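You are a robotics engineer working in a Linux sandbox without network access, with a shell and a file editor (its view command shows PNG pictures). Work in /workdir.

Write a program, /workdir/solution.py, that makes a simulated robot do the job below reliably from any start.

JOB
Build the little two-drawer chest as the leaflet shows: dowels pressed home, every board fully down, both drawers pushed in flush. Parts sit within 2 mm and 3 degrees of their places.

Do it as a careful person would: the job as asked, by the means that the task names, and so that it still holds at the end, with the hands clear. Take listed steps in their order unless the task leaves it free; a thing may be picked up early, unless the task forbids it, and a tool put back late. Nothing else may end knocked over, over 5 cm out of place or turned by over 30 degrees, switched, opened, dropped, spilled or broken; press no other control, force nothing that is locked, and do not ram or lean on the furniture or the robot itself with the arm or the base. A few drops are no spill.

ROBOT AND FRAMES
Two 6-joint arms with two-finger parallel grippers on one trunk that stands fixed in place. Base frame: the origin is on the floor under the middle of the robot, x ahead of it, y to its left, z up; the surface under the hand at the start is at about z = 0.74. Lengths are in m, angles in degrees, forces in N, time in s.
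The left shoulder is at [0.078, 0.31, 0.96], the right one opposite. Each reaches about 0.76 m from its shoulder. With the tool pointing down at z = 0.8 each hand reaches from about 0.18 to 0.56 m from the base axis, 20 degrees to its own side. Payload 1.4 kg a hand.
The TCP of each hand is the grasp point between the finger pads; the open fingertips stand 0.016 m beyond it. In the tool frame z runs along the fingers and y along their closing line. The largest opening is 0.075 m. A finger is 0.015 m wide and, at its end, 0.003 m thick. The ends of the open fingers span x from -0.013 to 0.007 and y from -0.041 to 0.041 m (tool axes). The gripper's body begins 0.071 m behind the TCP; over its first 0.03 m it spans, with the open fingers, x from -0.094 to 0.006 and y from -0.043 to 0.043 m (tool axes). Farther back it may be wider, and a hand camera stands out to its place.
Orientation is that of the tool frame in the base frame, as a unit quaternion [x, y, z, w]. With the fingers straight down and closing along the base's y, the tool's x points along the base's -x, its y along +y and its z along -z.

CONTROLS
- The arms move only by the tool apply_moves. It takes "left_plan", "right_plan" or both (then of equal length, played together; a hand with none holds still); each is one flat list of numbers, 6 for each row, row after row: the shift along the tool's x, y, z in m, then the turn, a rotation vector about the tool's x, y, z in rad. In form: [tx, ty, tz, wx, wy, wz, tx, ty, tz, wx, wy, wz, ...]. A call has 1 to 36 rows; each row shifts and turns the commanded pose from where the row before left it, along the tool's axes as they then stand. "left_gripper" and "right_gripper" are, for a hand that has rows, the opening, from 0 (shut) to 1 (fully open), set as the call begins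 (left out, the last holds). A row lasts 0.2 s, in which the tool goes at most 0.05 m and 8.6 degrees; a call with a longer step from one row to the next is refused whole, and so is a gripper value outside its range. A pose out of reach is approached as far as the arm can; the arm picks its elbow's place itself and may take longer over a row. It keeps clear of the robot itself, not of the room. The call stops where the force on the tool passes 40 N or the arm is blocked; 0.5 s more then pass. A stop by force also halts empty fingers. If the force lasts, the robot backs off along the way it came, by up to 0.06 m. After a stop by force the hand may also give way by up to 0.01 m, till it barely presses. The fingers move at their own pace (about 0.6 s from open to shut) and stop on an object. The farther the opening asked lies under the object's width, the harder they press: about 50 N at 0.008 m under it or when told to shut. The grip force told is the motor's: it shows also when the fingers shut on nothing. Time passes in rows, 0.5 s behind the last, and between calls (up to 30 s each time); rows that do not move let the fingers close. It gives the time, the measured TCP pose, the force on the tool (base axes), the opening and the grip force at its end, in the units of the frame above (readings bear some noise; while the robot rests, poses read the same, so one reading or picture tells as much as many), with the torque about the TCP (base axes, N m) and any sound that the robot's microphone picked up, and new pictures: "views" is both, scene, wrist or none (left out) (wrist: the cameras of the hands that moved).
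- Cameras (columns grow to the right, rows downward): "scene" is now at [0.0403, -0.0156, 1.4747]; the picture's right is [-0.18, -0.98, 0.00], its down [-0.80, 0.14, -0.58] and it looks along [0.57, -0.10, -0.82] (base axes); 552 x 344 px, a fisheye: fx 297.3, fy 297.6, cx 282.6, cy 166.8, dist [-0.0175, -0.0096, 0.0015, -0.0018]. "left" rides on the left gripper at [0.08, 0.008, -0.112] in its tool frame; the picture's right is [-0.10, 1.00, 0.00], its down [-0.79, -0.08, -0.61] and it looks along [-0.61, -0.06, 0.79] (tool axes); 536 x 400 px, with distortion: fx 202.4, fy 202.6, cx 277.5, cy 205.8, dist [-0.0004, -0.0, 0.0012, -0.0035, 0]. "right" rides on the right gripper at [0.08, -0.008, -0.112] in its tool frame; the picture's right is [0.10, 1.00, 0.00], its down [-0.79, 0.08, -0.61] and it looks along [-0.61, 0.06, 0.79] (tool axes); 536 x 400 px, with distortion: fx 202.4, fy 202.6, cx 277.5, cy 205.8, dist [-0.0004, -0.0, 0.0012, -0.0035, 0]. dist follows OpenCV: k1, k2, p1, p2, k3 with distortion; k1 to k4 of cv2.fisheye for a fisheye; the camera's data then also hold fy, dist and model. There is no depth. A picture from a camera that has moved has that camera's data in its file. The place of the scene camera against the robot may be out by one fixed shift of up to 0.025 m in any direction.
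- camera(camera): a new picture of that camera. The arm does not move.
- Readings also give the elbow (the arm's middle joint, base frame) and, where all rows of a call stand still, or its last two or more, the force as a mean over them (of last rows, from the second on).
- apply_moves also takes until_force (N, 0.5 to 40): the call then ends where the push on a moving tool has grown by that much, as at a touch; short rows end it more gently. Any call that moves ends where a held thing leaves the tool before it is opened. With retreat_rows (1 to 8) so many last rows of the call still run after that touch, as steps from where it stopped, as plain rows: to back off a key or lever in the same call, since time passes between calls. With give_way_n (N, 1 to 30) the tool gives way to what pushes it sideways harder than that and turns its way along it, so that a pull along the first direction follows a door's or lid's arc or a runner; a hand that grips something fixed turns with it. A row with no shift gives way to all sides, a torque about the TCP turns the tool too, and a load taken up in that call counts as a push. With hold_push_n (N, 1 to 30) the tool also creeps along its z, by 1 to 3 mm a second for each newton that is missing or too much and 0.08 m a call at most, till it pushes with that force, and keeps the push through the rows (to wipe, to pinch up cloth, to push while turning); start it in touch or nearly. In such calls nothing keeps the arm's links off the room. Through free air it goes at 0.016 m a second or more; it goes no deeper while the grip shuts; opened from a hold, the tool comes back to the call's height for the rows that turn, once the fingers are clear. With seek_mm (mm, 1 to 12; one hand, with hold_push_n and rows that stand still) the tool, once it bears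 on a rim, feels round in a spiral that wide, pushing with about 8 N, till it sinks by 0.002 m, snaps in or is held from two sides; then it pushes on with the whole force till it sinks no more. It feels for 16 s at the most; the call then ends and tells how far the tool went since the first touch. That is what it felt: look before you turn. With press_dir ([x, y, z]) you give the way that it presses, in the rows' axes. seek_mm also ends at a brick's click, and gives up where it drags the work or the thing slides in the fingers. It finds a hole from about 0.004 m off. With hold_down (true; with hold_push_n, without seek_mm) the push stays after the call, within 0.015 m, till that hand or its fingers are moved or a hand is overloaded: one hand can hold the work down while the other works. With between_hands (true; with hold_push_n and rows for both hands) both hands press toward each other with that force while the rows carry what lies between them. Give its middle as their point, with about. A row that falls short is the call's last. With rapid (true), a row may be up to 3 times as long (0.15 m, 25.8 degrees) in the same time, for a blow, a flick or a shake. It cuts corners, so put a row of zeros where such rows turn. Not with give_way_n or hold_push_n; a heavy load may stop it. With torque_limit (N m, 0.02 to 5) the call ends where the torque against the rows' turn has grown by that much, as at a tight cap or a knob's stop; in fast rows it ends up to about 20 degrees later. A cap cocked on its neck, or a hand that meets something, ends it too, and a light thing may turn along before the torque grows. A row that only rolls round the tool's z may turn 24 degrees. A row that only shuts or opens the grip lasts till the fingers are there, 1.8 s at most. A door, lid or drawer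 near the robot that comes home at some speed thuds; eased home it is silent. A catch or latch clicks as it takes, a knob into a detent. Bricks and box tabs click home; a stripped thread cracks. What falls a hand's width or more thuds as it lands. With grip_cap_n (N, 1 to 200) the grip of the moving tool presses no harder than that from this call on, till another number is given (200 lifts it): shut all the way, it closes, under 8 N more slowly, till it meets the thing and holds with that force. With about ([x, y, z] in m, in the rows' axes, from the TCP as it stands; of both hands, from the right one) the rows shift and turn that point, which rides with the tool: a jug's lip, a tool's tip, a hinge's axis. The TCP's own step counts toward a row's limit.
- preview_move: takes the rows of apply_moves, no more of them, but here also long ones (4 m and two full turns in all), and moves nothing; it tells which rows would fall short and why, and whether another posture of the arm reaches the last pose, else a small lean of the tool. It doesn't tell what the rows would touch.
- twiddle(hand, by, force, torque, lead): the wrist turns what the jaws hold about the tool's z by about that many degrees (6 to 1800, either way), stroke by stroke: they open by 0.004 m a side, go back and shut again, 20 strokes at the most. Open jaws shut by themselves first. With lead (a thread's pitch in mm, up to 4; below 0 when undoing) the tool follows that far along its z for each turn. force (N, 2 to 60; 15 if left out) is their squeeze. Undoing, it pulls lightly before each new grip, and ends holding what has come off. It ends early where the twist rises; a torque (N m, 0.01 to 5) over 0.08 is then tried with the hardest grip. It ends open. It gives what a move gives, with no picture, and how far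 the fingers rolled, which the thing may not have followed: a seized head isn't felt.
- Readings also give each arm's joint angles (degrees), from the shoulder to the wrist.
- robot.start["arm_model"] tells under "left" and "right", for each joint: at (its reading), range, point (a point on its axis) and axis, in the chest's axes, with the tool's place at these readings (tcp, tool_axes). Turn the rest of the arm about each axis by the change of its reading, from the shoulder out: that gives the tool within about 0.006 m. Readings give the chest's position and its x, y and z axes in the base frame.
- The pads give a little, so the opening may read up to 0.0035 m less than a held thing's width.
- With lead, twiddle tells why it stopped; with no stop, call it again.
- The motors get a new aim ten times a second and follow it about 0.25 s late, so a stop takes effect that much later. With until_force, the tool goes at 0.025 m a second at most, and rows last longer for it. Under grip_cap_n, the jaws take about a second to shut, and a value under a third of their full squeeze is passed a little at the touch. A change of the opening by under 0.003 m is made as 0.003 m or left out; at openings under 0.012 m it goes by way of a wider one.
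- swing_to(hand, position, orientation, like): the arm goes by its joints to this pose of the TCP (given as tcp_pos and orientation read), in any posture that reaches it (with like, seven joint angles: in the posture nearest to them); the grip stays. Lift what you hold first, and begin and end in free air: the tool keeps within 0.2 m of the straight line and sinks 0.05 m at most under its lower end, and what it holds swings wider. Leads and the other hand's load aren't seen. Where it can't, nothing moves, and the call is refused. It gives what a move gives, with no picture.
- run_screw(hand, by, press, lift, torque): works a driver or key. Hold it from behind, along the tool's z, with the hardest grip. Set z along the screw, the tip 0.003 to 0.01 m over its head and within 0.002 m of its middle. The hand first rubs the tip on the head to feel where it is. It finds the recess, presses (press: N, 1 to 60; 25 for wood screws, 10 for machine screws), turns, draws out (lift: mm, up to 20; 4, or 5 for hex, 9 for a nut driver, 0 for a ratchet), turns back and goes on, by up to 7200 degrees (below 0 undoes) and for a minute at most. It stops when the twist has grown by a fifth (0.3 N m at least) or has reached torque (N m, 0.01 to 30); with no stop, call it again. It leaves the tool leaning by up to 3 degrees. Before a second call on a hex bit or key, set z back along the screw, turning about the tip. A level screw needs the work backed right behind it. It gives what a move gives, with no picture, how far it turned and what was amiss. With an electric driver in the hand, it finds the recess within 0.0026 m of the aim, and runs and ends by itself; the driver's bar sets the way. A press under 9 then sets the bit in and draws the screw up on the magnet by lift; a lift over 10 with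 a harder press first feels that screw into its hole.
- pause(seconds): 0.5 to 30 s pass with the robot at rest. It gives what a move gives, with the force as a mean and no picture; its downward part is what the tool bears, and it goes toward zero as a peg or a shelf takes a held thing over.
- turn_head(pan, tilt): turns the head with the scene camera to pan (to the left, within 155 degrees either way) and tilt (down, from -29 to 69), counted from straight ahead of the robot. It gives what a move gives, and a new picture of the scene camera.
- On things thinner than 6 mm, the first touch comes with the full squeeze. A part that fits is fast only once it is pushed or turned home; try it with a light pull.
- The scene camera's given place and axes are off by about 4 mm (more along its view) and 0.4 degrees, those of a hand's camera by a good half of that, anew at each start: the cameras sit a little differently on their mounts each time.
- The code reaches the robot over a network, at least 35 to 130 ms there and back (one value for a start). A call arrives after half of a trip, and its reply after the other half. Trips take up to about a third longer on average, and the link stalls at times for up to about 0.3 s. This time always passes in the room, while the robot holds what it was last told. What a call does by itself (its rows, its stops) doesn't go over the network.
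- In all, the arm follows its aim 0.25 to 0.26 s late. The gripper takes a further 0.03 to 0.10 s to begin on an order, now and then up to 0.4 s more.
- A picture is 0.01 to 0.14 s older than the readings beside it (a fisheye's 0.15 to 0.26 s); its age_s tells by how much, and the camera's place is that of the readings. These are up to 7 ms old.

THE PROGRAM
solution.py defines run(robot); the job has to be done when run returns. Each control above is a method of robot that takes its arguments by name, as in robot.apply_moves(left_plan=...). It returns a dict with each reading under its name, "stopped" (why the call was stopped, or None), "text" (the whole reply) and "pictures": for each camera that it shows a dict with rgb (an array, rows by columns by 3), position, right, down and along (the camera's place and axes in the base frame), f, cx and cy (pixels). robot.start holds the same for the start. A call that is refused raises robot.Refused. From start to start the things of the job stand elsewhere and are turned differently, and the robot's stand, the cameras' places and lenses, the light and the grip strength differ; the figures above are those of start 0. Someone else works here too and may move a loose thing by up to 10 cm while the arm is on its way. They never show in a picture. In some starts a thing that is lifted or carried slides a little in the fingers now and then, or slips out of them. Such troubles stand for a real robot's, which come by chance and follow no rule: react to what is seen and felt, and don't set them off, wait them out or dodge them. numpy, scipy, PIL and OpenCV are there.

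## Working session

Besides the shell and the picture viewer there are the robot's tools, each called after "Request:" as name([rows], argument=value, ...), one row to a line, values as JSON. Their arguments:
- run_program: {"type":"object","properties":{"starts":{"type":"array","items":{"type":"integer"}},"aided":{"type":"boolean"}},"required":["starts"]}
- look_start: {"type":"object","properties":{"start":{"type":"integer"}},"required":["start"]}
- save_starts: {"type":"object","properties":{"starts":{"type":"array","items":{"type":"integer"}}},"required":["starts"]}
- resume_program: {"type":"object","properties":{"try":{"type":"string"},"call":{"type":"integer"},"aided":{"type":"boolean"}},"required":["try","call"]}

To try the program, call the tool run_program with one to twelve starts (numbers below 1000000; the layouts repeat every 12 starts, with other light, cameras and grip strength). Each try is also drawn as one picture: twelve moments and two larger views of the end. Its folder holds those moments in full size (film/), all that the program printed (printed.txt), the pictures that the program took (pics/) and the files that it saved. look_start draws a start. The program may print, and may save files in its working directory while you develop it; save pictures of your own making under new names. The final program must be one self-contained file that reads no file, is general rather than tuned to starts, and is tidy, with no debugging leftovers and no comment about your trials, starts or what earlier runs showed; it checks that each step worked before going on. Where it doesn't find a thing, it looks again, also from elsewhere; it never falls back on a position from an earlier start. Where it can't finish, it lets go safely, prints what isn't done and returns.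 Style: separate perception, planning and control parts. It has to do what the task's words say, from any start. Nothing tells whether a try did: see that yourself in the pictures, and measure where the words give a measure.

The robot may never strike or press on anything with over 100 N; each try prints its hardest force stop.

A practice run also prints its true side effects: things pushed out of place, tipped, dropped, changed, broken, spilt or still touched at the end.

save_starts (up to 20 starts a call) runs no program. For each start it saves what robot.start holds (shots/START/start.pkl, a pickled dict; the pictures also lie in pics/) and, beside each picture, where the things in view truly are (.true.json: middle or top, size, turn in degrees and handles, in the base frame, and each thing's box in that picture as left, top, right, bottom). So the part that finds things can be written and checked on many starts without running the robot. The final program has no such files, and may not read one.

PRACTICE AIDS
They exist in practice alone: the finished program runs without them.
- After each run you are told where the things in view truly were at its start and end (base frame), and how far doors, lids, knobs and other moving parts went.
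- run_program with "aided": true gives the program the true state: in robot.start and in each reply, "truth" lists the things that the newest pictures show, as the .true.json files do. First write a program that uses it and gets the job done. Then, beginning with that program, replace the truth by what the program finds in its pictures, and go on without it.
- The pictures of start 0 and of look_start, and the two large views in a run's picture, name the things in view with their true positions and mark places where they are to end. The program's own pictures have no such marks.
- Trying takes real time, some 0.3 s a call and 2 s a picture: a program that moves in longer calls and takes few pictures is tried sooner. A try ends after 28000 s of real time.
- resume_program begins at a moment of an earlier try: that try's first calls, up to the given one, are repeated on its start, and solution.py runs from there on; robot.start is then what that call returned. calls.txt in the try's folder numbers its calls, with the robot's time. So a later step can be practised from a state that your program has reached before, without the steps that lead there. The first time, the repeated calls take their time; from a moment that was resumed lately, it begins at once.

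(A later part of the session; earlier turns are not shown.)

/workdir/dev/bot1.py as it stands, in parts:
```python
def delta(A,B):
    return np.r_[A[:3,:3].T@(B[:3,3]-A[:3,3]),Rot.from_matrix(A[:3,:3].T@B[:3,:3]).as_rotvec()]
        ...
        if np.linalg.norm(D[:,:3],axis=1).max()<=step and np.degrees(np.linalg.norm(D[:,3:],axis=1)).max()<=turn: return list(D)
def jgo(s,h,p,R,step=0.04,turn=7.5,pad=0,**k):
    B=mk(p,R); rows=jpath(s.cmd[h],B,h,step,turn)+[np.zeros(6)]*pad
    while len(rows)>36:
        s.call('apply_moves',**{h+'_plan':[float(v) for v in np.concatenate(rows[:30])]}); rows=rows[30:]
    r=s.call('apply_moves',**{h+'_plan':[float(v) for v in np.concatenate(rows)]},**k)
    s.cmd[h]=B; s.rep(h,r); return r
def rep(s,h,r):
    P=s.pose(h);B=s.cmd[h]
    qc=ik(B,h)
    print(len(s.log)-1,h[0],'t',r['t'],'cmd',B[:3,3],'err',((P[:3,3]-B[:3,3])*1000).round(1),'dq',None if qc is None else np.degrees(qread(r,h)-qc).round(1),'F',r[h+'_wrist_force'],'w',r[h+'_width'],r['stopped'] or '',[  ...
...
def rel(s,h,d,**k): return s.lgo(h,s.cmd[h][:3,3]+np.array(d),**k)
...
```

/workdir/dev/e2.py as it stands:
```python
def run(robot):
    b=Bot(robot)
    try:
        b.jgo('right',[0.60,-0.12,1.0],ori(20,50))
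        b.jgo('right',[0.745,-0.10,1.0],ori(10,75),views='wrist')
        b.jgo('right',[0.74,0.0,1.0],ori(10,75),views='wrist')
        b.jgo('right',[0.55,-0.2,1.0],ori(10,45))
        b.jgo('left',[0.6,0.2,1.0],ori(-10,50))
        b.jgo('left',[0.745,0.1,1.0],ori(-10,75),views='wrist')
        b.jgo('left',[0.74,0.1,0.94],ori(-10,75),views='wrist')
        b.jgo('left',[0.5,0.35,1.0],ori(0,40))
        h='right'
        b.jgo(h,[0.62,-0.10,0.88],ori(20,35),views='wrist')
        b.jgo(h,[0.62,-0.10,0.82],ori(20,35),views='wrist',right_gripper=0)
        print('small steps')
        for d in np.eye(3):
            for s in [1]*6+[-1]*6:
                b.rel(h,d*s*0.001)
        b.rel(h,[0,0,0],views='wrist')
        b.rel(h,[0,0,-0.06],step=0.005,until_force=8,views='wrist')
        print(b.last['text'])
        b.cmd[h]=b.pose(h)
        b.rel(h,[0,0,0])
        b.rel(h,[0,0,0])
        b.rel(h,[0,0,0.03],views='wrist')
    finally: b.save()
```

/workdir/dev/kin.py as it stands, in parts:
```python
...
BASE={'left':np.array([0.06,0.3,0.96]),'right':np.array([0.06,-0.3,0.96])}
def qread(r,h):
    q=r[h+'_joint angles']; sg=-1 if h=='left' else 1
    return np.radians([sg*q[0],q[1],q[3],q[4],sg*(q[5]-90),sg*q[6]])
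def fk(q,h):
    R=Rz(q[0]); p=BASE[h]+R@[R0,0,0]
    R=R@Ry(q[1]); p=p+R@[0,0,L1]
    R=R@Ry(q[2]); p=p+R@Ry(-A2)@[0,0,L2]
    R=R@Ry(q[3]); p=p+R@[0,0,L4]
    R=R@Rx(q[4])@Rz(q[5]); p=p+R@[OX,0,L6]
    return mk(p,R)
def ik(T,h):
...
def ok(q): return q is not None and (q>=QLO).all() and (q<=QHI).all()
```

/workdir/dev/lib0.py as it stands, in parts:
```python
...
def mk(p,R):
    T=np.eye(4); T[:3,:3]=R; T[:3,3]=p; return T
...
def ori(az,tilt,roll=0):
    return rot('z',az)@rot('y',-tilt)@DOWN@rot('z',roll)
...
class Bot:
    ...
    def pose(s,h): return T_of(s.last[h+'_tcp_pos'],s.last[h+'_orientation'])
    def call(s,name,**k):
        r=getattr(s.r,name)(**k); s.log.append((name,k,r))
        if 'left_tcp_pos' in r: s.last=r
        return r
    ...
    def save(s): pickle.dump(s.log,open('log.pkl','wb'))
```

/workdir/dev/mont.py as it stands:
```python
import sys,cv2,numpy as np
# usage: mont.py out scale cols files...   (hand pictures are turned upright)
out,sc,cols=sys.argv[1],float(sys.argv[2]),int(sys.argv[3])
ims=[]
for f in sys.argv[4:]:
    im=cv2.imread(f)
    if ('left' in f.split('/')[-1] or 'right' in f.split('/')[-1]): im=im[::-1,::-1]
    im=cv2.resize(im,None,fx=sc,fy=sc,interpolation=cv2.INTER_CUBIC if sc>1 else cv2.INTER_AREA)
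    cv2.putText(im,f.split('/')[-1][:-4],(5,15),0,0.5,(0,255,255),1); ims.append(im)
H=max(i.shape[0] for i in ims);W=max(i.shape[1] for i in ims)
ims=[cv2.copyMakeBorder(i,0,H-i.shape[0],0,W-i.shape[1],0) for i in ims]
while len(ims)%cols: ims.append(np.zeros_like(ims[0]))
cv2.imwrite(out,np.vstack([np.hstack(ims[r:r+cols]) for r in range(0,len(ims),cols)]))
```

```bash
cd /workdir/dev; python3 - <<'EOF'
s=open('bot1.py').read()
s=s.replace("""def jgo(s,h,p,R,step=0.04,turn=7.5,pad=0,**k):
""","""def jgo(s,h,p,R,step=0.04,turn=7.5,pad=0,**k):
    p=np.array(p,float)
    for i in range(30):
        if ok(ik(mk(p,R),h)): break
        d=(BASE[h]-p)*[1,1,0]; p=p+0.005*d/np.linalg.norm(d)
""")
open('bot1.py','w').write(s)
EOF
cat lib0.py kin.py bot1.py e2.py > ../solution.py
```

```text
(no output)
```

Request:
run_program(starts=[0], aided=true)

```text
start 0: the program ran to its end; ended at 52 s after 51 calls; force stops 0; side effects: none; picture: runs/005_start0/film.png
truly, at the start (base frame, m): chest plinth middle [0.62, 0.015, 0.757], turned -90.0 degrees; chest side middle [0.535, 0.294, 0.791], turned -90.0 degrees; chest partition middle [0.528, 0.2, 0.791], turned -90.0 degrees; chest side middle [0.535, 0.247, 0.791], turned -90.0 degrees; hardboard back middle [0.535, 0.337, 0.786], turned 0.0 degrees; chest top middle [0.435, 0.015, 0.794], turned -90.0 degrees; trinket drawer middle [0.451, -0.265, 0.785], turned -90.0 degrees; trinket drawer middle [0.623, -0.265, 0.785], turned -90.0 degrees; fluted dowel middle [0.51, -0.143, 0.753], turned 88.0 degrees; fluted dowel middle [0.46, -0.189, 0.753], turned 73.0 degrees; fluted dowel middle [0.709, -0.187, 0.753], turned 15.0 degrees; fluted dowel middle [0.67, -0.186, 0.753], turned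 -4.0 degrees; fluted dowel middle [0.737, -0.126, 0.744], turned 5.0 degrees; fluted dowel middle [0.534, -0.136, 0.753], turned 57.0 degrees; blue work board middle [0.535, 0.015, 0.757], turned -90.0 degrees; purple t-shirt middle [0.579, 0.557, 0.773], its own corners (two of the hem, then the upper outer ends) [[0.601, 0.501, 0.741], [0.554, 0.551, 0.741], [0.59, 0.663, 0.744], [0.615, 0.585, 0.741]], the middle of its top edge [0.609, 0.57, 0.802], 18% lying open
truly, at the end (base frame, m): chest plinth middle [0.62, 0.015, 0.757], turned -90.0 degrees; chest side middle [0.535, 0.294, 0.791], turned -90.0 degrees; chest partition middle [0.528, 0.2, 0.791], turned -90.0 degrees; chest side middle [0.535, 0.247, 0.791], turned -90.0 degrees; hardboard back middle [0.535, 0.337, 0.786], turned 0.0 degrees; chest top middle [0.435, 0.015, 0.794], turned -90.0 degrees; trinket drawer middle [0.451, -0.265, 0.785], turned -90.0 degrees; trinket drawer middle [0.623, -0.265, 0.785], turned -90.0 degrees; fluted dowel middle [0.711, -0.186, 0.753], turned 15.0 degrees; fluted dowel middle [0.672, -0.186, 0.753], turned -4.0 degrees; fluted dowel middle [0.737, -0.126, 0.744], turned 5.0 degrees; blue work board middle [0.535, 0.015, 0.757], turned -90.0 degrees; chest leaflet middle [0.865, -0.006, 0.873], turned -91.0 degrees; purple t-shirt middle [0.579, 0.557, 0.773], its own corners (two of the hem, then the upper outer ends) [[0.601, 0.501, 0.741], [0.554, 0.551, 0.741], [0.59, 0.663, 0.744], [0.615, 0.585, 0.741]], the middle of its top edge [0.609, 0.57, 0.802], 18% lying open; folded teal t-shirt middle [0.568, -0.478, 0.75], turned -91.0 degrees; folded teal t-shirt middle [0.56, -0.483, 0.771], turned -89.0 degrees
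.1    0.822] err [ 0.4 -0.5 -0.9] dq [-0.   0.1  0.1 -0.1  0.2  0.4] F [4.5, 1.3, -0.8] w 0.0  
45 r t 45.7 cmd [ 0.62  -0.1    0.821] err [-1.  -0.4 -1.6] dq [-0.   0.1  0.2  0.1  0.2  0.4] F [4.3, 1.7, 0.8] w 0.0  
46 r t 46.5 cmd [ 0.62 -0.1   0.82] err [-1.3 -0.8 -1.3] dq [-0.   0.   0.1  0.2  0.2  0.4] F [5.0, 1.7, -1.7] w 0.0  
47 r t 47.2 cmd [ 0.62 -0.1   0.82] err [-1.4 -0.8 -1.3] dq [-0.   0.   0.1  0.2  0.2  0.4] F [3.8, 1.7, -0.1] w 0.0  [('left_mean force', [1.09, -0.11, -0.05]), ('right_mean force', [4.31, 1.88, 0.11])]
48 r t 49.5 cmd [ 0.62 -0.1   0.76] err [-0.4  0.2 36.2] dq [ 0.1 -3.6 -1.4  5.   0.2  0.5] F [-5.8, -2.4, 0.5] w 0.0 stopped in row 8 (right hand): the force on the tool changed by as much as was asked; the commanded pose now lies on the row's line, as far along as the tool got [('stopped in row 8 (right hand)', "the force on the tool changed by as much as was asked; the commanded pose now lies on the row's line, as far along as the tool got")]
t: 49.5
left_tcp_pos: [0.5022, 0.3515, 1.0003]
left_orientation: [-0.006, 0.939, 0.003, 0.344]
left_wrist_force: [-0.5, 0.6, -0.1]
left_ft_torque: [-0.06, 0.01, -0.01]
left_width: 0.0749
left_grasp_force: 0.1
left_joint angles: [-7.8, 11.3, 0.0, 94.0, 34.6, 85.5, -5.4]
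left_elbow: [0.1309, 0.31, 1.2191]
right_tcp_pos: [0.6196, -0.0998, 0.7962]
right_orientation: [-0.162, 0.94, 0.052, 0.296]
right_wrist_force: [-5.8, -2.4, 0.5]
right_ft_torque: [0.02, -0.02, 0.02]
right_width: 0.0
right_grasp_force: 34.0
right_joint angles: [19.7, 60.8, 0.0, 59.2, 25.0, 90.0, 0.2]
right_elbow: [0.2961, -0.2158, 1.0888]
right joints allow a turn about the tool's z of: [120.0, -120.0]
chest position: [0.0, 0.0001, 0.96]
chest axes: [[1.0, 0.0, 0.0], [0.0, 1.0, 0.0], [0.0, 0.0, 1.0]]
head pan, tilt: [-10.2, 54.6]
stopped in row 8 (right hand): the force on the tool changed by as much as was asked; the commanded pose now lies on the row's line, as far along as the tool got
49 r t 50.3 cmd [ 0.6196 -0.0998  0.7962] err [ 0.2 -0.3  0. ] dq [-0.1 -0.   0.2 -0.2 -0.1 -0. ] F [-0.2, 0.2, 1.3] w 0.0  [('left_mean force', [0.0, -0.09, 0.47]), ('right_mean force', [-2.59, -0.75, 0.82])]
50 r t 51.1 cmd [ 0.6196 -0.0998  0.7962] err [ 0.1 -0.5 -0.3] dq [-0.1 -0.   0.2 -0.2 -0.1 -0. ] F [0.5, 0.8, 0.8] w 0.0  [('left_mean force', [0.44, -0.29, -0.09]), ('right_mean force', [0.21, 0.15, 1.08])]
51 r t 51.8 cmd [ 0.6196 -0.0998  0.8262] err [ 4.4  0.6 -4.3] dq [-0.1  0.5  0.5 -2.  -0.1 -0. ] F [0.8, 0.9, -1.2] w 0.0
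```

```bash
cd /workdir; R=$(ls -d runs/* | tail -1); cat $R/printed.txt | cut -c1-250; ls $R/pics/*.png
```

```text
1 r t 2.2 cmd [ 0.6  -0.12  1.  ] err [-6.1 -2.9 -1.5] dq [-0.  -0.6  0.6  1.4  0.7  0.9] F [-4.8, -2.4, -1.3] w 0.0749  
2 r t 3.7 cmd [ 0.745 -0.1    1.   ] err [-3.8  1.  -3.5] dq [ 0.1 -0.2 -0.3  2.  -0.5 -0.4] F [-5.7, -1.2, -0.3] w 0.0749  
3 r t 4.9 cmd [ 0.7217 -0.0081  1.    ] err [1.2 4.1 7.1] dq [-0.   0.1 -0.7 -0.5 -1.1 -0.4] F [-6.3, -2.8, 0.1] w 0.0749  
4 r t 7.0 cmd [ 0.55 -0.2   1.  ] err [ 5.3 -1.7  2.7] dq [-0.2  0.1 -0.  -1.2  0.7  0.4] F [3.2, 0.0, 1.2] w 0.0749  
5 l t 10.3 cmd [0.6 0.2 1. ] err [-3.5  0.4 -0.4] dq [-0.  -0.2 -0.2  1.4  0.2  0.7] F [-4.0, 0.7, -1.1] w 0.0749  
6 l t 12.1 cmd [0.745 0.1   1.   ] err [-3.6  0.4 -4.1] dq [ 0.  -0.3  0.3  1.5  0.3  0.4] F [-6.4, 1.6, -1.4] w 0.0749  
7 l t 13.0 cmd [0.74 0.1  0.94] err [-3.8  1.2 -5.7] dq [-0.  -0.2 -0.   2.3  0.1  0.3] F [0.6, 0.2, 1.5] w 0.0749  
8 l t 15.6 cmd [0.5  0.35 1.  ] err [6.1 2.6 1.9] dq [ 0.1  0.4 -0.3 -1.4 -0.8 -0.7] F [2.6, -0.1, 1.6] w 0.0749  
9 r t 17.2 cmd [ 0.62 -0.1   0.88] err [ 1.7 -0.4  3.4] dq [-0.  -0.9  1.3 -1.3  0.5  0.5] F [-5.7, -1.8, -0.8] w 0.0749  
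10 r t 18.6 cmd [ 0.62 -0.1   0.82] err [-0.8 -1.1  2.5] dq [-0.  -0.5  0.4  0.1  0.3  0.5] F [2.2, 0.5, 1.5] w 0.0  
small steps
11 r t 19.4 cmd [ 0.621 -0.1    0.82 ] err [-1.7 -1.4  2.3] dq [ 0.  -0.8  1.  -0.1  0.3  0.5] F [-3.8, -1.1, 1.3] w 0.0  
12 r t 20.2 cmd [ 0.622 -0.1    0.82 ] err [-0.2 -0.5  2.3] dq [ 0.1 -0.6  0.8 -0.5  0.4  0.6] F [-6.2, -2.6, -0.1] w 0.0  
13 r t 20.9 cmd [ 0.623 -0.1    0.82 ] err [2.1 0.6 3.5] dq [-0.  -0.5  0.5 -0.8  0.3  0.6] F [-6.5, -2.7, -0.5] w 0.0  
14 r t 21.7 cmd [ 0.624 -0.1    0.82 ] err [2.2 0.3 3.6] dq [ 0.  -0.5  0.6 -1.   0.3  0.6] F [-5.9, -2.6, -0.1] w 0.0  
15 r t 22.4 cmd [ 0.625 -0.1    0.82 ] err [2.3 0.9 3.5] dq [ 0.1 -0.5  0.5 -0.9  0.3  0.6] F [-7.0, -2.1, 1.1] w 0.0  
16 r t 23.2 cmd [ 0.626 -0.1    0.82 ] err [2.4 0.6 4.4] dq [-0.  -0.6  0.5 -0.9  0.3  0.6] F [-7.1, -1.9, 1.5] w 0.0  
17 r t 24.0 cmd [ 0.625 -0.1    0.82 ] err [1.3 0.2 2.1] dq [-0.  -0.2  0.2 -0.4  0.3  0.6] F [2.4, 1.8, 0.2] w 0.0  
18 r t 24.7 cmd [ 0.624 -0.1    0.82 ] err [-0.7 -1.3 -2. ] dq [-0.1  0.   0.2 -0.1  0.3  0.5] F [5.7, 2.3, 0.5] w 0.0  
19 r t 25.5 cmd [ 0.623 -0.1    0.82 ] err [-2.  -1.3 -4. ] dq [-0.   0.3  0.2  0.2  0.3  0.5] F [7.9, 1.8, -1.2] w 0.0  
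20 r t 26.2 cmd [ 0.622 -0.1    0.82 ] err [-2.3 -2.1 -5. ] dq [-0.   0.2  0.4  0.2  0.3  0.5] F [6.5, 3.8, -1.7] w 0.0  
21 r t 27.0 cmd [ 0.621 -0.1    0.82 ] err [-2.2 -1.8 -4.8] dq [-0.1  0.2  0.3  0.3  0.2  0.4] F [6.8, 2.8, -1.1] w 0.0  
22 r t 27.7 cmd [ 0.62 -0.1   0.82] err [-2.5 -1.6 -4. ] dq [-0.   0.2  0.2  0.2  0.2  0.4] F [6.7, 2.8, 0.3] w 0.0  
23 r t 28.5 cmd [ 0.62  -0.099  0.82 ] err [-2.5 -1.7 -4.1] dq [-0.   0.1  0.5  0.1  0.2  0.3] F [1.7, 0.1, -0.5] w 0.0  
24 r t 29.3 cmd [ 0.62  -0.098  0.82 ] err [-2.8 -2.2 -4. ] dq [-0.1 -0.   0.7  0.1  0.1  0.2] F [0.4, 0.3, -0.7] w 0.0  
25 r t 30.1 cmd [ 0.62  -0.097  0.82 ] err [-2.9 -2.7 -4. ] dq [-0.1 -0.1  0.9 -0.1  0.   0.3] F [-0.7, -0.2, -1.9] w 0.0  
26 r t 30.8 cmd [ 0.62  -0.096  0.82 ] err [-1.9 -1.9 -2.4] dq [-0.1 -0.2  0.9 -0.2 -0.   0.2] F [-1.9, -1.2, -1.3] w 0.0  
27 r t 31.6 cmd [ 0.62  -0.095  0.82 ] err [-0.7 -2.  -0.9] dq [-0.2 -0.3  0.8 -0.3 -0.1  0.1] F [-4.9, -2.4, -0.7] w 0.0  
28 r t 32.5 cmd [ 0.62  -0.094  0.82 ] err [ 0.  -1.1  0.7] dq [-0.1 -0.3  0.7 -0.4 -0.1  0. ] F [-4.1, -1.8, 0.1] w 0.0  
29 r t 33.4 cmd [ 0.62  -0.095  0.82 ] err [1.1 0.  1.6] dq [-0.  -0.2  0.3 -0.3 -0.1  0.1] F [-5.5, -2.5, -0.5] w 0.0  
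30 r t 34.1 cmd [ 0.62  -0.096  0.82 ] err [ 1.  -0.2  1.5] dq [-0.1 -0.2  0.2 -0.2 -0.   0.2] F [-0.9, -0.4, 0.6] w 0.0  
31 r t 35.0 cmd [ 0.62  -0.097  0.82 ] err [-0.7 -0.6 -0.9] dq [-0.  -0.1  0.5 -0.1  0.   0.3] F [2.7, 1.1, -0.3] w 0.0  
32 r t 35.8 cmd [ 0.62  -0.098  0.82 ] err [-0.9 -0.7 -1.5] dq [-0.  -0.   0.2 -0.   0.1  0.2] F [3.6, 1.0, -0.1] w 0.0  
33 r t 36.5 cmd [ 0.62  -0.099  0.82 ] err [-1.8 -0.4 -2.9] dq [-0.   0.1  0.3  0.1  0.2  0.3] F [5.6, 2.0, -0.7] w 0.0  
34 r t 37.3 cmd [ 0.62 -0.1   0.82] err [-2.5 -0.8 -4.1] dq [0.1 0.2 0.3 0.1 0.2 0.4] F [5.4, 2.6, -0.3] w 0.0  
35 r t 38.1 cmd [ 0.62  -0.1    0.821] err [-1.9 -0.9 -4.5] dq [-0.   0.3  0.4 -0.   0.2  0.4] F [1.3, 1.5, -1.5] w 0.0  
36 r t 38.9 cmd [ 0.62  -0.1    0.822] err [-1.9 -1.  -4.8] dq [-0.   0.2  0.6 -0.2  0.2  0.4] F [3.0, 1.2, -0.9] w 0.0  
37 r t 39.6 cmd [ 0.62  -0.1    0.823] err [-1.8 -1.  -5.4] dq [-0.   0.3  0.6 -0.4  0.2  0.4] F [0.5, 0.4, -2.0] w 0.0  
38 r t 40.4 cmd [ 0.62  -0.1    0.824] err [-1.1 -0.7 -5.4] dq [-0.   0.3  0.6 -0.5  0.2  0.4] F [-0.2, 0.6, -2.1] w 0.0  
39 r t 41.2 cmd [ 0.62  -0.1    0.825] err [-0.5 -0.7 -5.2] dq [-0.   0.3  0.6 -0.7  0.2  0.4] F [0.6, 1.0, -2.0] w 0.0  
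40 r t 41.9 cmd [ 0.62  -0.1    0.826] err [ 1.3  0.  -4. ] dq [-0.   0.4  0.3 -0.8  0.2  0.4] F [-0.7, -1.2, -1.7] w 0.0  
41 r t 42.7 cmd [ 0.62  -0.1    0.825] err [ 0.8  0.  -3.2] dq [-0.   0.2  0.3 -0.6  0.2  0.4] F [5.8, 2.2, -1.5] w 0.0  
42 r t 43.4 cmd [ 0.62  -0.1    0.824] err [ 0.8 -0.3 -2.5] dq [-0.   0.3  0.2 -0.4  0.2  0.4] F [1.6, 1.1, -1.5] w 0.0  
43 r t 44.2 cmd [ 0.62  -0.1    0.823] err [ 0.8 -0.4 -1.5] dq [-0.   0.2  0.1 -0.3  0.2  0.4] F [3.4, 1.3, -0.3] w 0.0  
44 r t 44.9 cmd [ 0.62  -0.1    0.822] err [ 0.4 -0.5 -0.9] dq [-0.   0.1  0.1 -0.1  0.2  0.4] F [4.5, 1.3, -0.8] w 0.0  
45 r t 45.7 cmd [ 0.62  -0.1    0.821] err [-1.  -0.4 -1.6] dq [-0.   0.1  0.2  0.1  0.2  0.4] F [4.3, 1.7, 0.8] w 0.0  
46 r t 46.5 cmd [ 0.62 -0.1   0.82] err [-1.3 -0.8 -1.3] dq [-0.   0.   0.1  0.2  0.2  0.4] F [5.0, 1.7, -1.7] w 0.0  
47 r t 47.2 cmd [ 0.62 -0.1   0.82] err [-1.4 -0.8 -1.3] dq [-0.   0.   0.1  0.2  0.2  0.4] F [3.8, 1.7, -0.1] w 0.0  [('left_mean force', [1.09, -0.11, -0.05]), ('right_mean force', [4.31, 1.88, 0.11])]
48 r t 49.5 cmd [ 0.62 -0.1   0.76] err [-0.4  0.2 36.2] dq [ 0.1 -3.6 -1.4  5.   0.2  0.5] F [-5.8, -2.4, 0.5] w 0.0 stopped in row 8 (right hand): the force on the tool changed by as much as was asked; the commanded pose now lies on the row's line,
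t: 49.5
left_tcp_pos: [0.5022, 0.3515, 1.0003]
left_orientation: [-0.006, 0.939, 0.003, 0.344]
left_wrist_force: [-0.5, 0.6, -0.1]
left_ft_torque: [-0.06, 0.01, -0.01]
left_width: 0.0749
left_grasp_force: 0.1
left_joint angles: [-7.8, 11.3, 0.0, 94.0, 34.6, 85.5, -5.4]
left_elbow: [0.1309, 0.31, 1.2191]
right_tcp_pos: [0.6196, -0.0998, 0.7962]
right_orientation: [-0.162, 0.94, 0.052, 0.296]
right_wrist_force: [-5.8, -2.4, 0.5]
right_ft_torque: [0.02, -0.02, 0.02]
right_width: 0.0
right_grasp_force: 34.0
right_joint angles: [19.7, 60.8, 0.0, 59.2, 25.0, 90.0, 0.2]
right_elbow: [0.2961, -0.2158, 1.0888]
right joints allow a turn about the tool's z of: [120.0, -120.0]
chest position: [0.0, 0.0001, 0.96]
chest axes: [[1.0, 0.0, 0.0], [0.0, 1.0, 0.0], [0.0, 0.0, 1.0]]
head pan, tilt: [-10.2, 54.6]
stopped in row 8 (right hand): the force on the tool changed by as much as was asked; the commanded pose now lies on the row's line, as far along as the tool got
49 r t 50.3 cmd [ 0.6196 -0.0998  0.7962] err [ 0.2 -0.3  0. ] dq [-0.1 -0.   0.2 -0.2 -0.1 -0. ] F [-0.2, 0.2, 1.3] w 0.0  [('left_mean force', [0.0, -0.09, 0.47]), ('right_mean force', [-2.59, -0.75, 0.82])]
50 r t 51.1 cmd [ 0.6196 -0.0998  0.7962] err [ 0.1 -0.5 -0.3] dq [-0.1 -0.   0.2 -0.2 -0.1 -0. ] F [0.5, 0.8, 0.8] w 0.0  [('left_mean force', [0.44, -0.29, -0.09]), ('right_mean force', [0.21, 0.15, 1.08])]
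51 r t 51.8 cmd [ 0.6196 -0.0998  0.8262] err [ 4.4  0.6 -4.3] dq [-0.1  0.5  0.5 -2.  -0.1 -0. ] F [0.8, 0.9, -1.2] w 0.0  
runs/005_start0/pics/000_left.png
runs/005_start0/pics/000_right.png
runs/005_start0/pics/000_scene.png
runs/005_start0/pics/002_right.png
runs/005_start0/pics/003_right.png
runs/005_start0/pics/007_left.png
runs/005_start0/pics/009_left.png
runs/005_start0/pics/011_right.png
runs/005_start0/pics/013_right.png
runs/005_start0/pics/055_right.png
runs/005_start0/pics/056_right.png
runs/005_start0/pics/060_right.png
```

```bash
cd /workdir; P=runs/005_start0/pics; python3 dev/mont.py tmp/a.png 1.6 2 $P/002_right.png $P/009_left.png $P/013_right.png $P/056_right.png
```

```text
(no output)
```

View /workdir/tmp/a.png

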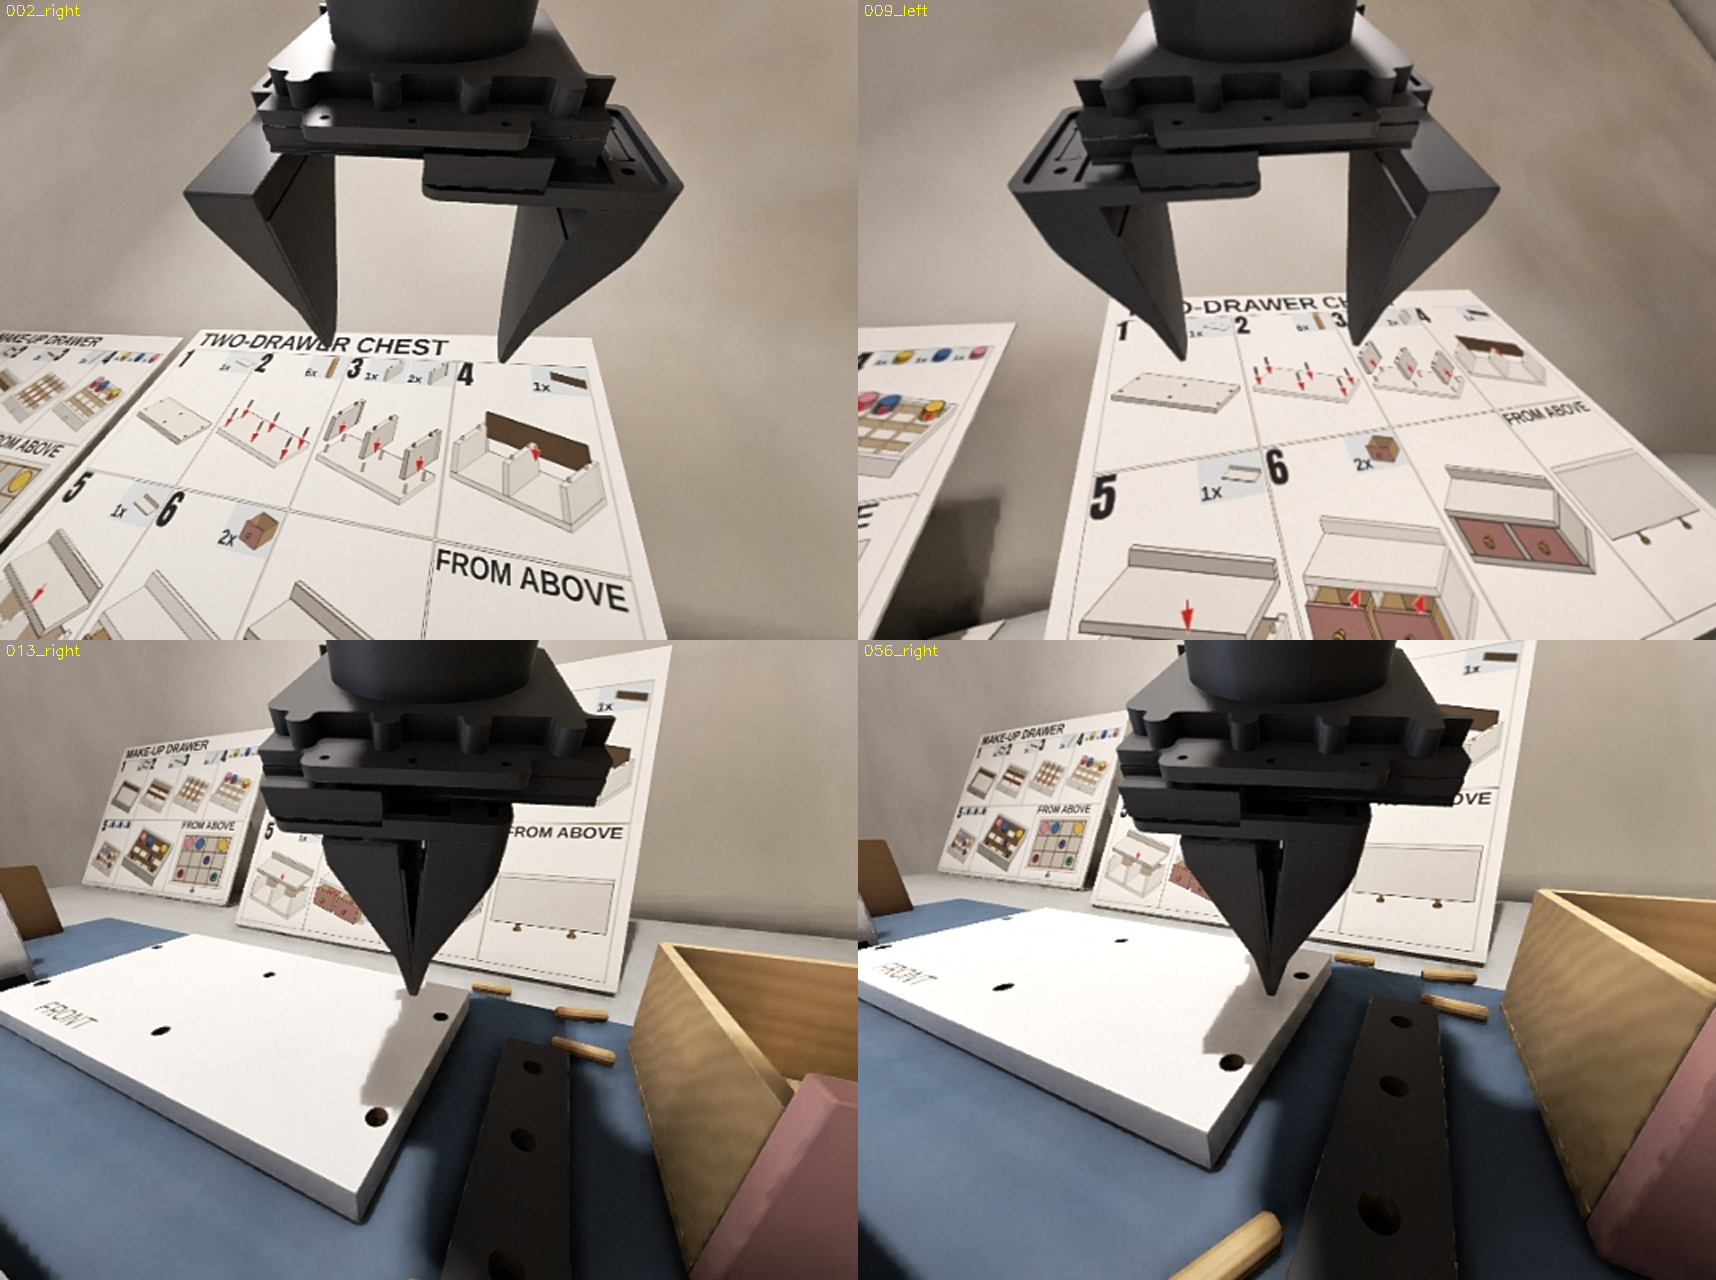

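```bash
cd /workdir/dev; cat >> bot1.py <<'EOF'
def qgo(s,h,q,n=1,pad=0,quiet=False,**k):
    qa=ik(s.cmd[h],h); P=[s.cmd[h]]+[fk(qa+(q-qa)*(i+1)/n,h) for i in range(n)]
    rows=[delta(P[i],P[i+1]) for i in range(n)]+[np.zeros(6)]*pad
    r=s.call('apply_moves',**{h+'_plan':[float(v) for v in np.concatenate(rows)]},**k)
    s.cmd[h]=P[-1]
    if not quiet: s.rep(h,r)
    return r
def tr(s,*names):
    for t in s.last.get('truth',[]):
        if any(n in t['name'] for n in names): print('    T',t['name'],t['centre'],t['yaw'],t['tilt'],t['foot_top_z'])
Bot.qgo=qgo;Bot.tr=tr
EOF
cat > e3.py <<'EOF'
def run(robot):
    b=Bot(robot)
    try:
        h='right'
        b.jgo(h,[0.60,-0.10,0.90],ori(20,32),right_gripper=0)
        q0=ik(b.cmd[h],h)
        for j,st in enumerate([0.1,0.2,0.2,0.5,0.3,0.3]):
            q=q0.copy(); out=[]
            for s in [1]*8+[-1]*12+[1]*4:
                q[j]+=np.radians(st*s); r=b.qgo(h,q,quiet=True)
                qm=ik(b.pose(h),h)
                out.append('%.1f:%.1f'%(np.degrees(q[j]-q0[j]),np.degrees(qread(r,h)[j]-q0[j])))
            print('joint',j,' '.join(out)); b.rep(h,r)
        b.jgo(h,[0.62,-0.06,0.82],ori(20,35),views='both'); b.tr('plinth')
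        for i in range(8):
            b.rel(h,[0,0,-0.02 if i==0 else -0.006],pad=2)
        b.rel(h,[0,0,0],views='wrist'); b.tr('plinth')
        for i in range(4):
            b.rel(h,[0,0.008,0],pad=2); b.tr('plinth')
        b.rel(h,[0,0,0.06],views='both'); b.tr('plinth')
        b.jgo(h,[0.62,-0.135,0.82],ori(20,35))
        b.rel(h,[0,0,-0.046],step=0.01,views='wrist')
        for i in range(5):
            b.rel(h,[0,0.008,0],pad=2); b.tr('plinth')
        b.rel(h,[0,-0.01,0]);b.rel(h,[0,0,0.06],views='both'); b.tr('plinth')
    finally: b.save()
EOF
cat lib0.py kin.py bot1.py e3.py > ../solution.py
```

```text
(no output)
```

Request:
run_program(starts=[0], aided=true)

```text
start 0: the program ran to its end; ended at 142 s after 169 calls; force stops 0; side effects: none; picture: runs/006_start0/film.png
truly, at the start (base frame, m): chest plinth middle [0.62, 0.015, 0.757], turned -90.0 degrees; chest side middle [0.535, 0.294, 0.791], turned -90.0 degrees; chest partition middle [0.528, 0.2, 0.791], turned -90.0 degrees; chest side middle [0.535, 0.247, 0.791], turned -90.0 degrees; hardboard back middle [0.535, 0.337, 0.786], turned 0.0 degrees; chest top middle [0.435, 0.015, 0.794], turned -90.0 degrees; trinket drawer middle [0.451, -0.265, 0.785], turned -90.0 degrees; trinket drawer middle [0.623, -0.265, 0.785], turned -90.0 degrees; fluted dowel middle [0.51, -0.143, 0.753], turned 88.0 degrees; fluted dowel middle [0.46, -0.189, 0.753], turned 73.0 degrees; fluted dowel middle [0.709, -0.187, 0.753], turned 15.0 degrees; fluted dowel middle [0.67, -0.186, 0.753], turned -4.0 degrees; fluted dowel middle [0.737, -0.126, 0.744], turned 5.0 degrees; fluted dowel middle [0.534, -0.136, 0.753], turned 57.0 degrees; blue work board middle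 [0.535, 0.015, 0.757], turned -90.0 degrees; purple t-shirt middle [0.579, 0.557, 0.773], its own corners (two of the hem, then the upper outer ends) [[0.601, 0.501, 0.741], [0.554, 0.551, 0.741], [0.59, 0.663, 0.744], [0.615, 0.585, 0.741]], the middle of its top edge [0.609, 0.57, 0.802], 18% lying open
truly, at the end (base frame, m): chest plinth middle [0.621, 0.016, 0.757], turned -90.0 degrees; chest side middle [0.535, 0.294, 0.791], turned -90.0 degrees; chest partition middle [0.529, 0.2, 0.791], turned -90.0 degrees; chest side middle [0.535, 0.247, 0.791], turned -90.0 degrees; hardboard back middle [0.535, 0.337, 0.786], turned 0.0 degrees; chest top middle [0.436, 0.015, 0.794], turned -90.0 degrees; trinket drawer middle [0.451, -0.265, 0.785], turned -90.0 degrees; trinket drawer middle [0.623, -0.265, 0.785], turned -90.0 degrees; fluted dowel middle [0.712, -0.186, 0.753], turned 15.0 degrees; fluted dowel middle [0.673, -0.186, 0.753], turned -4.0 degrees; fluted dowel middle [0.737, -0.126, 0.744], turned 5.0 degrees; blue work board middle [0.536, 0.015, 0.757], turned -90.0 degrees; chest leaflet middle [0.865, -0.006, 0.873], turned -91.0 degrees; folded teal t-shirt middle [0.568, -0.478, 0.75], turned -91.0 degrees; folded teal t-shirt middle [0.56, -0.483, 0.771], turned -89.0 degrees; purple t-shirt middle [0.579, 0.557, 0.773], its own corners (two of the hem, then the upper outer ends) [[0.601, 0.501, 0.741], [0.554, 0.551, 0.741], [0.59, 0.663, 0.744], [0.615, 0.585, 0.741]], the middle of its top edge [0.609, 0.57, 0.802], 18% lying open
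, [-12.69, -9.25, 34.55])]
    T chest plinth [0.621, 0.015, 0.757] -90.0 0 [0.749, 0.766]
159 r t 130.9 cmd [ 0.62  -0.028  0.758] err [ -3.8 -25.4  21.7] dq [-0.5 -2.3 -1.4  7.1  4.8 -2.4] F [-12.4, -11.1, 35.5] w 0.0  [('left_mean force', [0.16, 0.38, -0.14]), ('right_mean force', [-11.95, -9.68, 34.65])]
    T chest plinth [0.621, 0.015, 0.757] -90.0 0 [0.749, 0.766]
160 r t 131.9 cmd [ 0.62  -0.028  0.818] err [ 7.2 -0.4  5.7] dq [-0.1 -0.2 -0.1 -1.2  0.6 -0.3] F [-5.4, -3.1, 0.9] w 0.0  
    T chest plinth [0.621, 0.015, 0.757] -90.0 0 [0.749, 0.766]
161 r t 133.0 cmd [ 0.62  -0.135  0.82 ] err [-3.1 -2.8 -3. ] dq [-0.   0.5 -0.8  1.6  1.   1.1] F [5.1, 0.6, -1.4] w 0.0  
162 r t 134.6 cmd [ 0.62  -0.135  0.774] err [0.8 0.  4.6] dq [-0.1 -0.3 -0.4  0.7 -0.1  0.6] F [-0.3, 0.3, 1.9] w 0.0  
163 r t 135.8 cmd [ 0.62  -0.127  0.774] err [ 0.4 -1.8  2.7] dq [-0.2 -0.5  0.3  0.   0.1 -0.1] F [-5.9, -2.6, 2.7] w 0.0  [('left_mean force', [0.25, -0.04, 0.32]), ('right_mean force', [-5.58, -2.84, 2.57])]
    T chest plinth [0.621, 0.016, 0.757] -90.0 0 [0.749, 0.766]
164 r t 136.9 cmd [ 0.62  -0.119  0.774] err [ 1.7 -2.3  3.5] dq [-0.2 -0.4  0.2 -0.2  0.1 -0.4] F [-6.2, -2.6, 1.4] w 0.0  [('left_mean force', [-0.05, -0.2, 0.05]), ('right_mean force', [-5.68, -2.82, 2.03])]
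    T chest plinth [0.621, 0.016, 0.757] -90.0 0 [0.749, 0.766]
165 r t 138.1 cmd [ 0.62  -0.111  0.774] err [ 2.4 -3.4  3.4] dq [-0.2 -0.5  0.4 -0.4  0.5 -0.5] F [-5.7, -4.1, 2.4] w 0.0  [('left_mean force', [0.3, -0.12, -0.33]), ('right_mean force', [-5.72, -3.56, 1.41])]
    T chest plinth [0.621, 0.016, 0.757] -90.0 0 [0.749, 0.766]
166 r t 139.2 cmd [ 0.62  -0.103  0.774] err [  2.5 -10.    3.3] dq [-0.5 -0.5  0.1  0.5  1.5 -0.8] F [-6.7, -5.5, 4.8] w 0.0  [('left_mean force', [-0.17, 0.13, 0.26]), ('right_mean force', [-7.0, -5.72, 4.93])]
    T chest plinth [0.621, 0.016, 0.757] -90.0 0 [0.749, 0.766]
167 r t 140.5 cmd [ 0.62  -0.095  0.774] err [  2.2 -16.5   3.5] dq [-0.7 -0.5  0.   1.3  2.8 -1.2] F [-7.3, -8.0, 5.2] w 0.0  [('left_mean force', [-0.27, -0.02, 0.13]), ('right_mean force', [-7.6, -7.57, 5.11])]
    T chest plinth [0.621, 0.016, 0.757] -90.0 0 [0.749, 0.766]
168 r t 141.3 cmd [ 0.62  -0.105  0.774] err [ 2.6 -8.8  3.4] dq [-0.2 -0.1 -0.7  1.1  2.5 -0.4] F [2.7, -0.8, 7.0] w 0.0  
169 r t 142.2 cmd [ 0.62  -0.105  0.834] err [ 6.  -1.6 -2. ] dq [-0.2  0.4  0.2 -1.8  0.4 -0.3] F [0.1, 0.3, -2.0] w 0.0  
    T chest plinth [0.621, 0.016, 0.757] -90.0 0 [0.749, 0.766]
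```

```bash
cd /workdir; R=$(ls -d runs/* | tail -1); cat $R/printed.txt | cut -c1-330 | sed 's/\[(.left_mean force., [^)]*), //'
```

```text
1 r t 2.5 cmd [ 0.6 -0.1  0.9] err [-3.2 -0.5  2.1] dq [-0.1 -0.3 -0.2  1.1 -0.1  0.8] F [-6.5, -3.3, -0.9] w 0.0  
joint 0 0.1:-0.1 0.2:0.0 0.3:0.1 0.4:0.2 0.5:0.4 0.6:0.5 0.7:0.5 0.8:0.6 0.7:0.6 0.6:0.5 0.5:0.4 0.4:0.4 0.3:0.3 0.2:0.2 0.1:0.1 0.0:-0.1 -0.1:-0.1 -0.2:-0.2 -0.3:-0.3 -0.4:-0.4 -0.3:-0.3 -0.2:-0.2 -0.1:-0.1 0.0:-0.1
25 r t 21.6 cmd [ 0.6 -0.1  0.9] err [-0.6 -0.1  0.5] dq [-0.1 -0.1  0.1  0.1 -0.1  0.1] F [-0.8, 0.1, 0.8] w 0.0  
joint 1 0.2:-0.1 0.4:-0.1 0.6:0.0 0.8:0.1 1.0:0.5 1.2:0.9 1.4:0.8 1.6:1.3 1.4:1.2 1.2:1.2 1.0:1.1 0.8:1.1 0.6:1.0 0.4:0.6 0.2:0.6 0.0:0.4 -0.2:0.2 -0.4:-0.1 -0.6:-0.1 -0.8:-0.3 -0.6:-0.3 -0.4:-0.5 -0.2:-0.5 0.0:-0.5
49 r t 40.5 cmd [ 0.6 -0.1  0.9] err [ 0.3 -0.5  2.2] dq [-0.1 -0.5  0.5 -0.4 -0.1  0.1] F [-5.3, -2.1, -0.6] w 0.0  
joint 2 0.2:0.9 0.4:1.0 0.6:0.7 0.8:1.5 1.0:1.7 1.2:1.4 1.4:2.0 1.6:2.2 1.4:1.4 1.2:1.6 1.0:0.6 0.8:1.5 0.6:0.8 0.4:0.5 0.2:0.3 0.0:-0.8 -0.2:0.5 -0.4:-0.2 -0.6:-0.5 -0.8:-0.7 -0.6:0.2 -0.4:0.4 -0.2:0.8 0.0:0.6
73 r t 59.2 cmd [ 0.6 -0.1  0.9] err [-0.5  0.1 -2.3] dq [ 0.  -0.1  0.6 -0.4 -0.1  0.1] F [-1.0, -0.5, 0.0] w 0.0  
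joint 3 0.5:-0.3 1.0:-0.0 1.5:0.6 2.0:1.6 2.5:2.1 3.0:2.3 3.5:3.1 4.0:3.2 3.5:3.6 3.0:3.5 2.5:2.9 2.0:2.7 1.5:2.0 1.0:1.5 0.5:0.9 0.0:0.4 -0.5:0.2 -1.0:-0.5 -1.5:-0.8 -2.0:-0.9 -1.5:-1.1 -1.0:-1.0 -0.5:-1.1 0.0:-0.8
97 r t 77.7 cmd [ 0.6 -0.1  0.9] err [ 1.4  1.1 -0.3] dq [ 0.  -0.2  0.5 -0.8 -0.1  0.1] F [-2.3, -1.7, -1.7] w 0.0  
joint 4 0.3:-0.1 0.6:0.0 0.9:0.2 1.2:0.7 1.5:0.8 1.8:1.4 2.1:1.4 2.4:2.0 2.1:1.9 1.8:1.9 1.5:1.8 1.2:1.7 0.9:1.3 0.6:1.1 0.3:0.7 0.0:0.7 -0.3:0.1 -0.6:0.0 -0.9:-0.4 -1.2:-0.8 -0.9:-0.8 -0.6:-0.9 -0.3:-0.8 0.0:-0.6
121 r t 96.5 cmd [ 0.6 -0.1  0.9] err [-1.2  0.5 -1.5] dq [-0.1  0.   0.3 -0.  -0.6  0.1] F [4.3, 1.9, 0.9] w 0.0  
joint 5 0.3:0.1 0.6:0.1 0.9:0.5 1.2:0.6 1.5:1.2 1.8:1.4 2.1:1.8 2.4:2.0 2.1:2.0 1.8:1.9 1.5:1.9 1.2:1.6 0.9:1.5 0.6:1.2 0.3:0.8 -0.0:0.5 -0.3:0.3 -0.6:-0.0 -0.9:-0.4 -1.2:-0.4 -0.9:-0.4 -0.6:-0.4 -0.3:-0.4 -0.0:-0.4
145 r t 115.0 cmd [ 0.6 -0.1  0.9] err [-0.3  0.2 -1.3] dq [-0.1  0.   0.3 -0.2 -0.2 -0.4] F [4.2, 1.0, 0.3] w 0.0  
146 r t 116.2 cmd [ 0.62 -0.06  0.82] err [-5.2 -1.1  2.4] dq [-0.  -0.5  0.1  1.5 -0.4 -0.4] F [-0.4, 0.9, 1.0] w 0.0  
    T chest plinth [0.62, 0.015, 0.757] -90.0 0 [0.749, 0.766]
147 r t 117.4 cmd [ 0.62 -0.06  0.8 ] err [-1.4  0.   2.4] dq [-0.  -0.4  0.3  0.3 -0.1 -0.2] F [-0.2, 0.1, 1.4] w 0.0  ('right_mean force', [-0.2, 0.17, 1.37])]
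148 r t 118.6 cmd [ 0.62  -0.06   0.794] err [-1.3 -0.5  1.6] dq [-0.  -0.3  0.1  0.4 -0.2 -0.2] F [-5.4, -2.9, -0.1] w 0.0  ('right_mean force', [-2.67, -1.11, 1.58])]
149 r t 119.7 cmd [ 0.62  -0.06   0.788] err [-1.3 -0.4  5.7] dq [-0.  -0.6 -0.1  1.  -0.1 -0.2] F [-5.7, -2.4, 10.2] w 0.0  ('right_mean force', [-0.52, -0.3, 9.41])]
150 r t 120.9 cmd [ 0.62  -0.06   0.782] err [-1.2 -1.1 10.4] dq [-0.  -1.  -0.5  1.8 -0.1 -0.2] F [-5.2, -1.9, 13.2] w 0.0  ('right_mean force', [-5.9, -2.3, 12.08])]
151 r t 122.0 cmd [ 0.62  -0.06   0.776] err [-1.5 -1.3 14.7] dq [-0.  -1.4 -0.8  2.6 -0.1 -0.2] F [-7.1, -3.1, 19.6] w 0.0  ('right_mean force', [-8.02, -3.83, 18.83])]
152 r t 123.2 cmd [ 0.62 -0.06  0.77] err [-1.5 -1.2 19. ] dq [-0.  -1.8 -1.   3.3 -0.1 -0.2] F [-6.8, -3.1, 26.2] w 0.0  ('right_mean force', [-7.15, -3.09, 26.02])]
153 r t 124.3 cmd [ 0.62  -0.06   0.764] err [-2.3 -0.6 22. ] dq [-0.  -2.  -1.3  4.1 -0.1 -0.2] F [-10.9, -5.0, 30.7] w 0.0  ('right_mean force', [-11.77, -5.36, 30.16])]
154 r t 125.5 cmd [ 0.62  -0.06   0.758] err [-3.4 -1.  23.2] dq [-0.  -2.2 -1.4  4.7 -0.1 -0.2] F [-14.0, -5.8, 32.8] w 0.0  ('right_mean force', [-13.14, -6.03, 33.01])]
155 r t 126.3 cmd [ 0.62  -0.06   0.758] err [-3.4 -1.  23.1] dq [-0.  -2.2 -1.4  4.7 -0.1 -0.2] F [-13.4, -5.2, 32.5] w 0.0  ('right_mean force', [-13.56, -5.92, 33.18])]
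    T chest plinth [0.621, 0.015, 0.757] -90.0 0 [0.749, 0.766]
156 r t 127.4 cmd [ 0.62  -0.052  0.758] err [-4.1 -6.6 22.6] dq [-0.2 -2.2 -1.3  5.3  0.4 -0.7] F [-13.5, -6.9, 33.2] w 0.0  ('right_mean force', [-13.11, -7.67, 34.33])]
    T chest plinth [0.621, 0.015, 0.757] -90.0 0 [0.749, 0.766]
157 r t 128.6 cmd [ 0.62  -0.044  0.758] err [ -4.1 -13.   22.4] dq [-0.3 -2.5 -1.   5.7  1.7 -1.3] F [-13.2, -7.5, 34.5] w 0.0  ('right_mean force', [-13.0, -8.58, 34.58])]
    T chest plinth [0.621, 0.015, 0.757] -90.0 0 [0.749, 0.766]
158 r t 129.8 cmd [ 0.62  -0.036  0.758] err [ -4.1 -19.   21.9] dq [-0.4 -2.3 -1.4  6.6  3.3 -1.8] F [-13.3, -9.6, 34.9] w 0.0  ('right_mean force', [-12.69, -9.25, 34.55])]
    T chest plinth [0.621, 0.015, 0.757] -90.0 0 [0.749, 0.766]
159 r t 130.9 cmd [ 0.62  -0.028  0.758] err [ -3.8 -25.4  21.7] dq [-0.5 -2.3 -1.4  7.1  4.8 -2.4] F [-12.4, -11.1, 35.5] w 0.0  ('right_mean force', [-11.95, -9.68, 34.65])]
    T chest plinth [0.621, 0.015, 0.757] -90.0 0 [0.749, 0.766]
160 r t 131.9 cmd [ 0.62  -0.028  0.818] err [ 7.2 -0.4  5.7] dq [-0.1 -0.2 -0.1 -1.2  0.6 -0.3] F [-5.4, -3.1, 0.9] w 0.0  
    T chest plinth [0.621, 0.015, 0.757] -90.0 0 [0.749, 0.766]
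161 r t 133.0 cmd [ 0.62  -0.135  0.82 ] err [-3.1 -2.8 -3. ] dq [-0.   0.5 -0.8  1.6  1.   1.1] F [5.1, 0.6, -1.4] w 0.0  
162 r t 134.6 cmd [ 0.62  -0.135  0.774] err [0.8 0.  4.6] dq [-0.1 -0.3 -0.4  0.7 -0.1  0.6] F [-0.3, 0.3, 1.9] w 0.0  
163 r t 135.8 cmd [ 0.62  -0.127  0.774] err [ 0.4 -1.8  2.7] dq [-0.2 -0.5  0.3  0.   0.1 -0.1] F [-5.9, -2.6, 2.7] w 0.0  ('right_mean force', [-5.58, -2.84, 2.57])]
    T chest plinth [0.621, 0.016, 0.757] -90.0 0 [0.749, 0.766]
164 r t 136.9 cmd [ 0.62  -0.119  0.774] err [ 1.7 -2.3  3.5] dq [-0.2 -0.4  0.2 -0.2  0.1 -0.4] F [-6.2, -2.6, 1.4] w 0.0  ('right_mean force', [-5.68, -2.82, 2.03])]
    T chest plinth [0.621, 0.016, 0.757] -90.0 0 [0.749, 0.766]
165 r t 138.1 cmd [ 0.62  -0.111  0.774] err [ 2.4 -3.4  3.4] dq [-0.2 -0.5  0.4 -0.4  0.5 -0.5] F [-5.7, -4.1, 2.4] w 0.0  ('right_mean force', [-5.72, -3.56, 1.41])]
    T chest plinth [0.621, 0.016, 0.757] -90.0 0 [0.749, 0.766]
166 r t 139.2 cmd [ 0.62  -0.103  0.774] err [  2.5 -10.    3.3] dq [-0.5 -0.5  0.1  0.5  1.5 -0.8] F [-6.7, -5.5, 4.8] w 0.0  ('right_mean force', [-7.0, -5.72, 4.93])]
    T chest plinth [0.621, 0.016, 0.757] -90.0 0 [0.749, 0.766]
167 r t 140.5 cmd [ 0.62  -0.095  0.774] err [  2.2 -16.5   3.5] dq [-0.7 -0.5  0.   1.3  2.8 -1.2] F [-7.3, -8.0, 5.2] w 0.0  ('right_mean force', [-7.6, -7.57, 5.11])]
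    T chest plinth [0.621, 0.016, 0.757] -90.0 0 [0.749, 0.766]
168 r t 141.3 cmd [ 0.62  -0.105  0.774] err [ 2.6 -8.8  3.4] dq [-0.2 -0.1 -0.7  1.1  2.5 -0.4] F [2.7, -0.8, 7.0] w 0.0  
169 r t 142.2 cmd [ 0.62  -0.105  0.834] err [ 6.  -1.6 -2. ] dq [-0.2  0.4  0.2 -1.8  0.4 -0.3] F [0.1, 0.3, -2.0] w 0.0  
    T chest plinth [0.621, 0.016, 0.757] -90.0 0 [0.749, 0.766]
```

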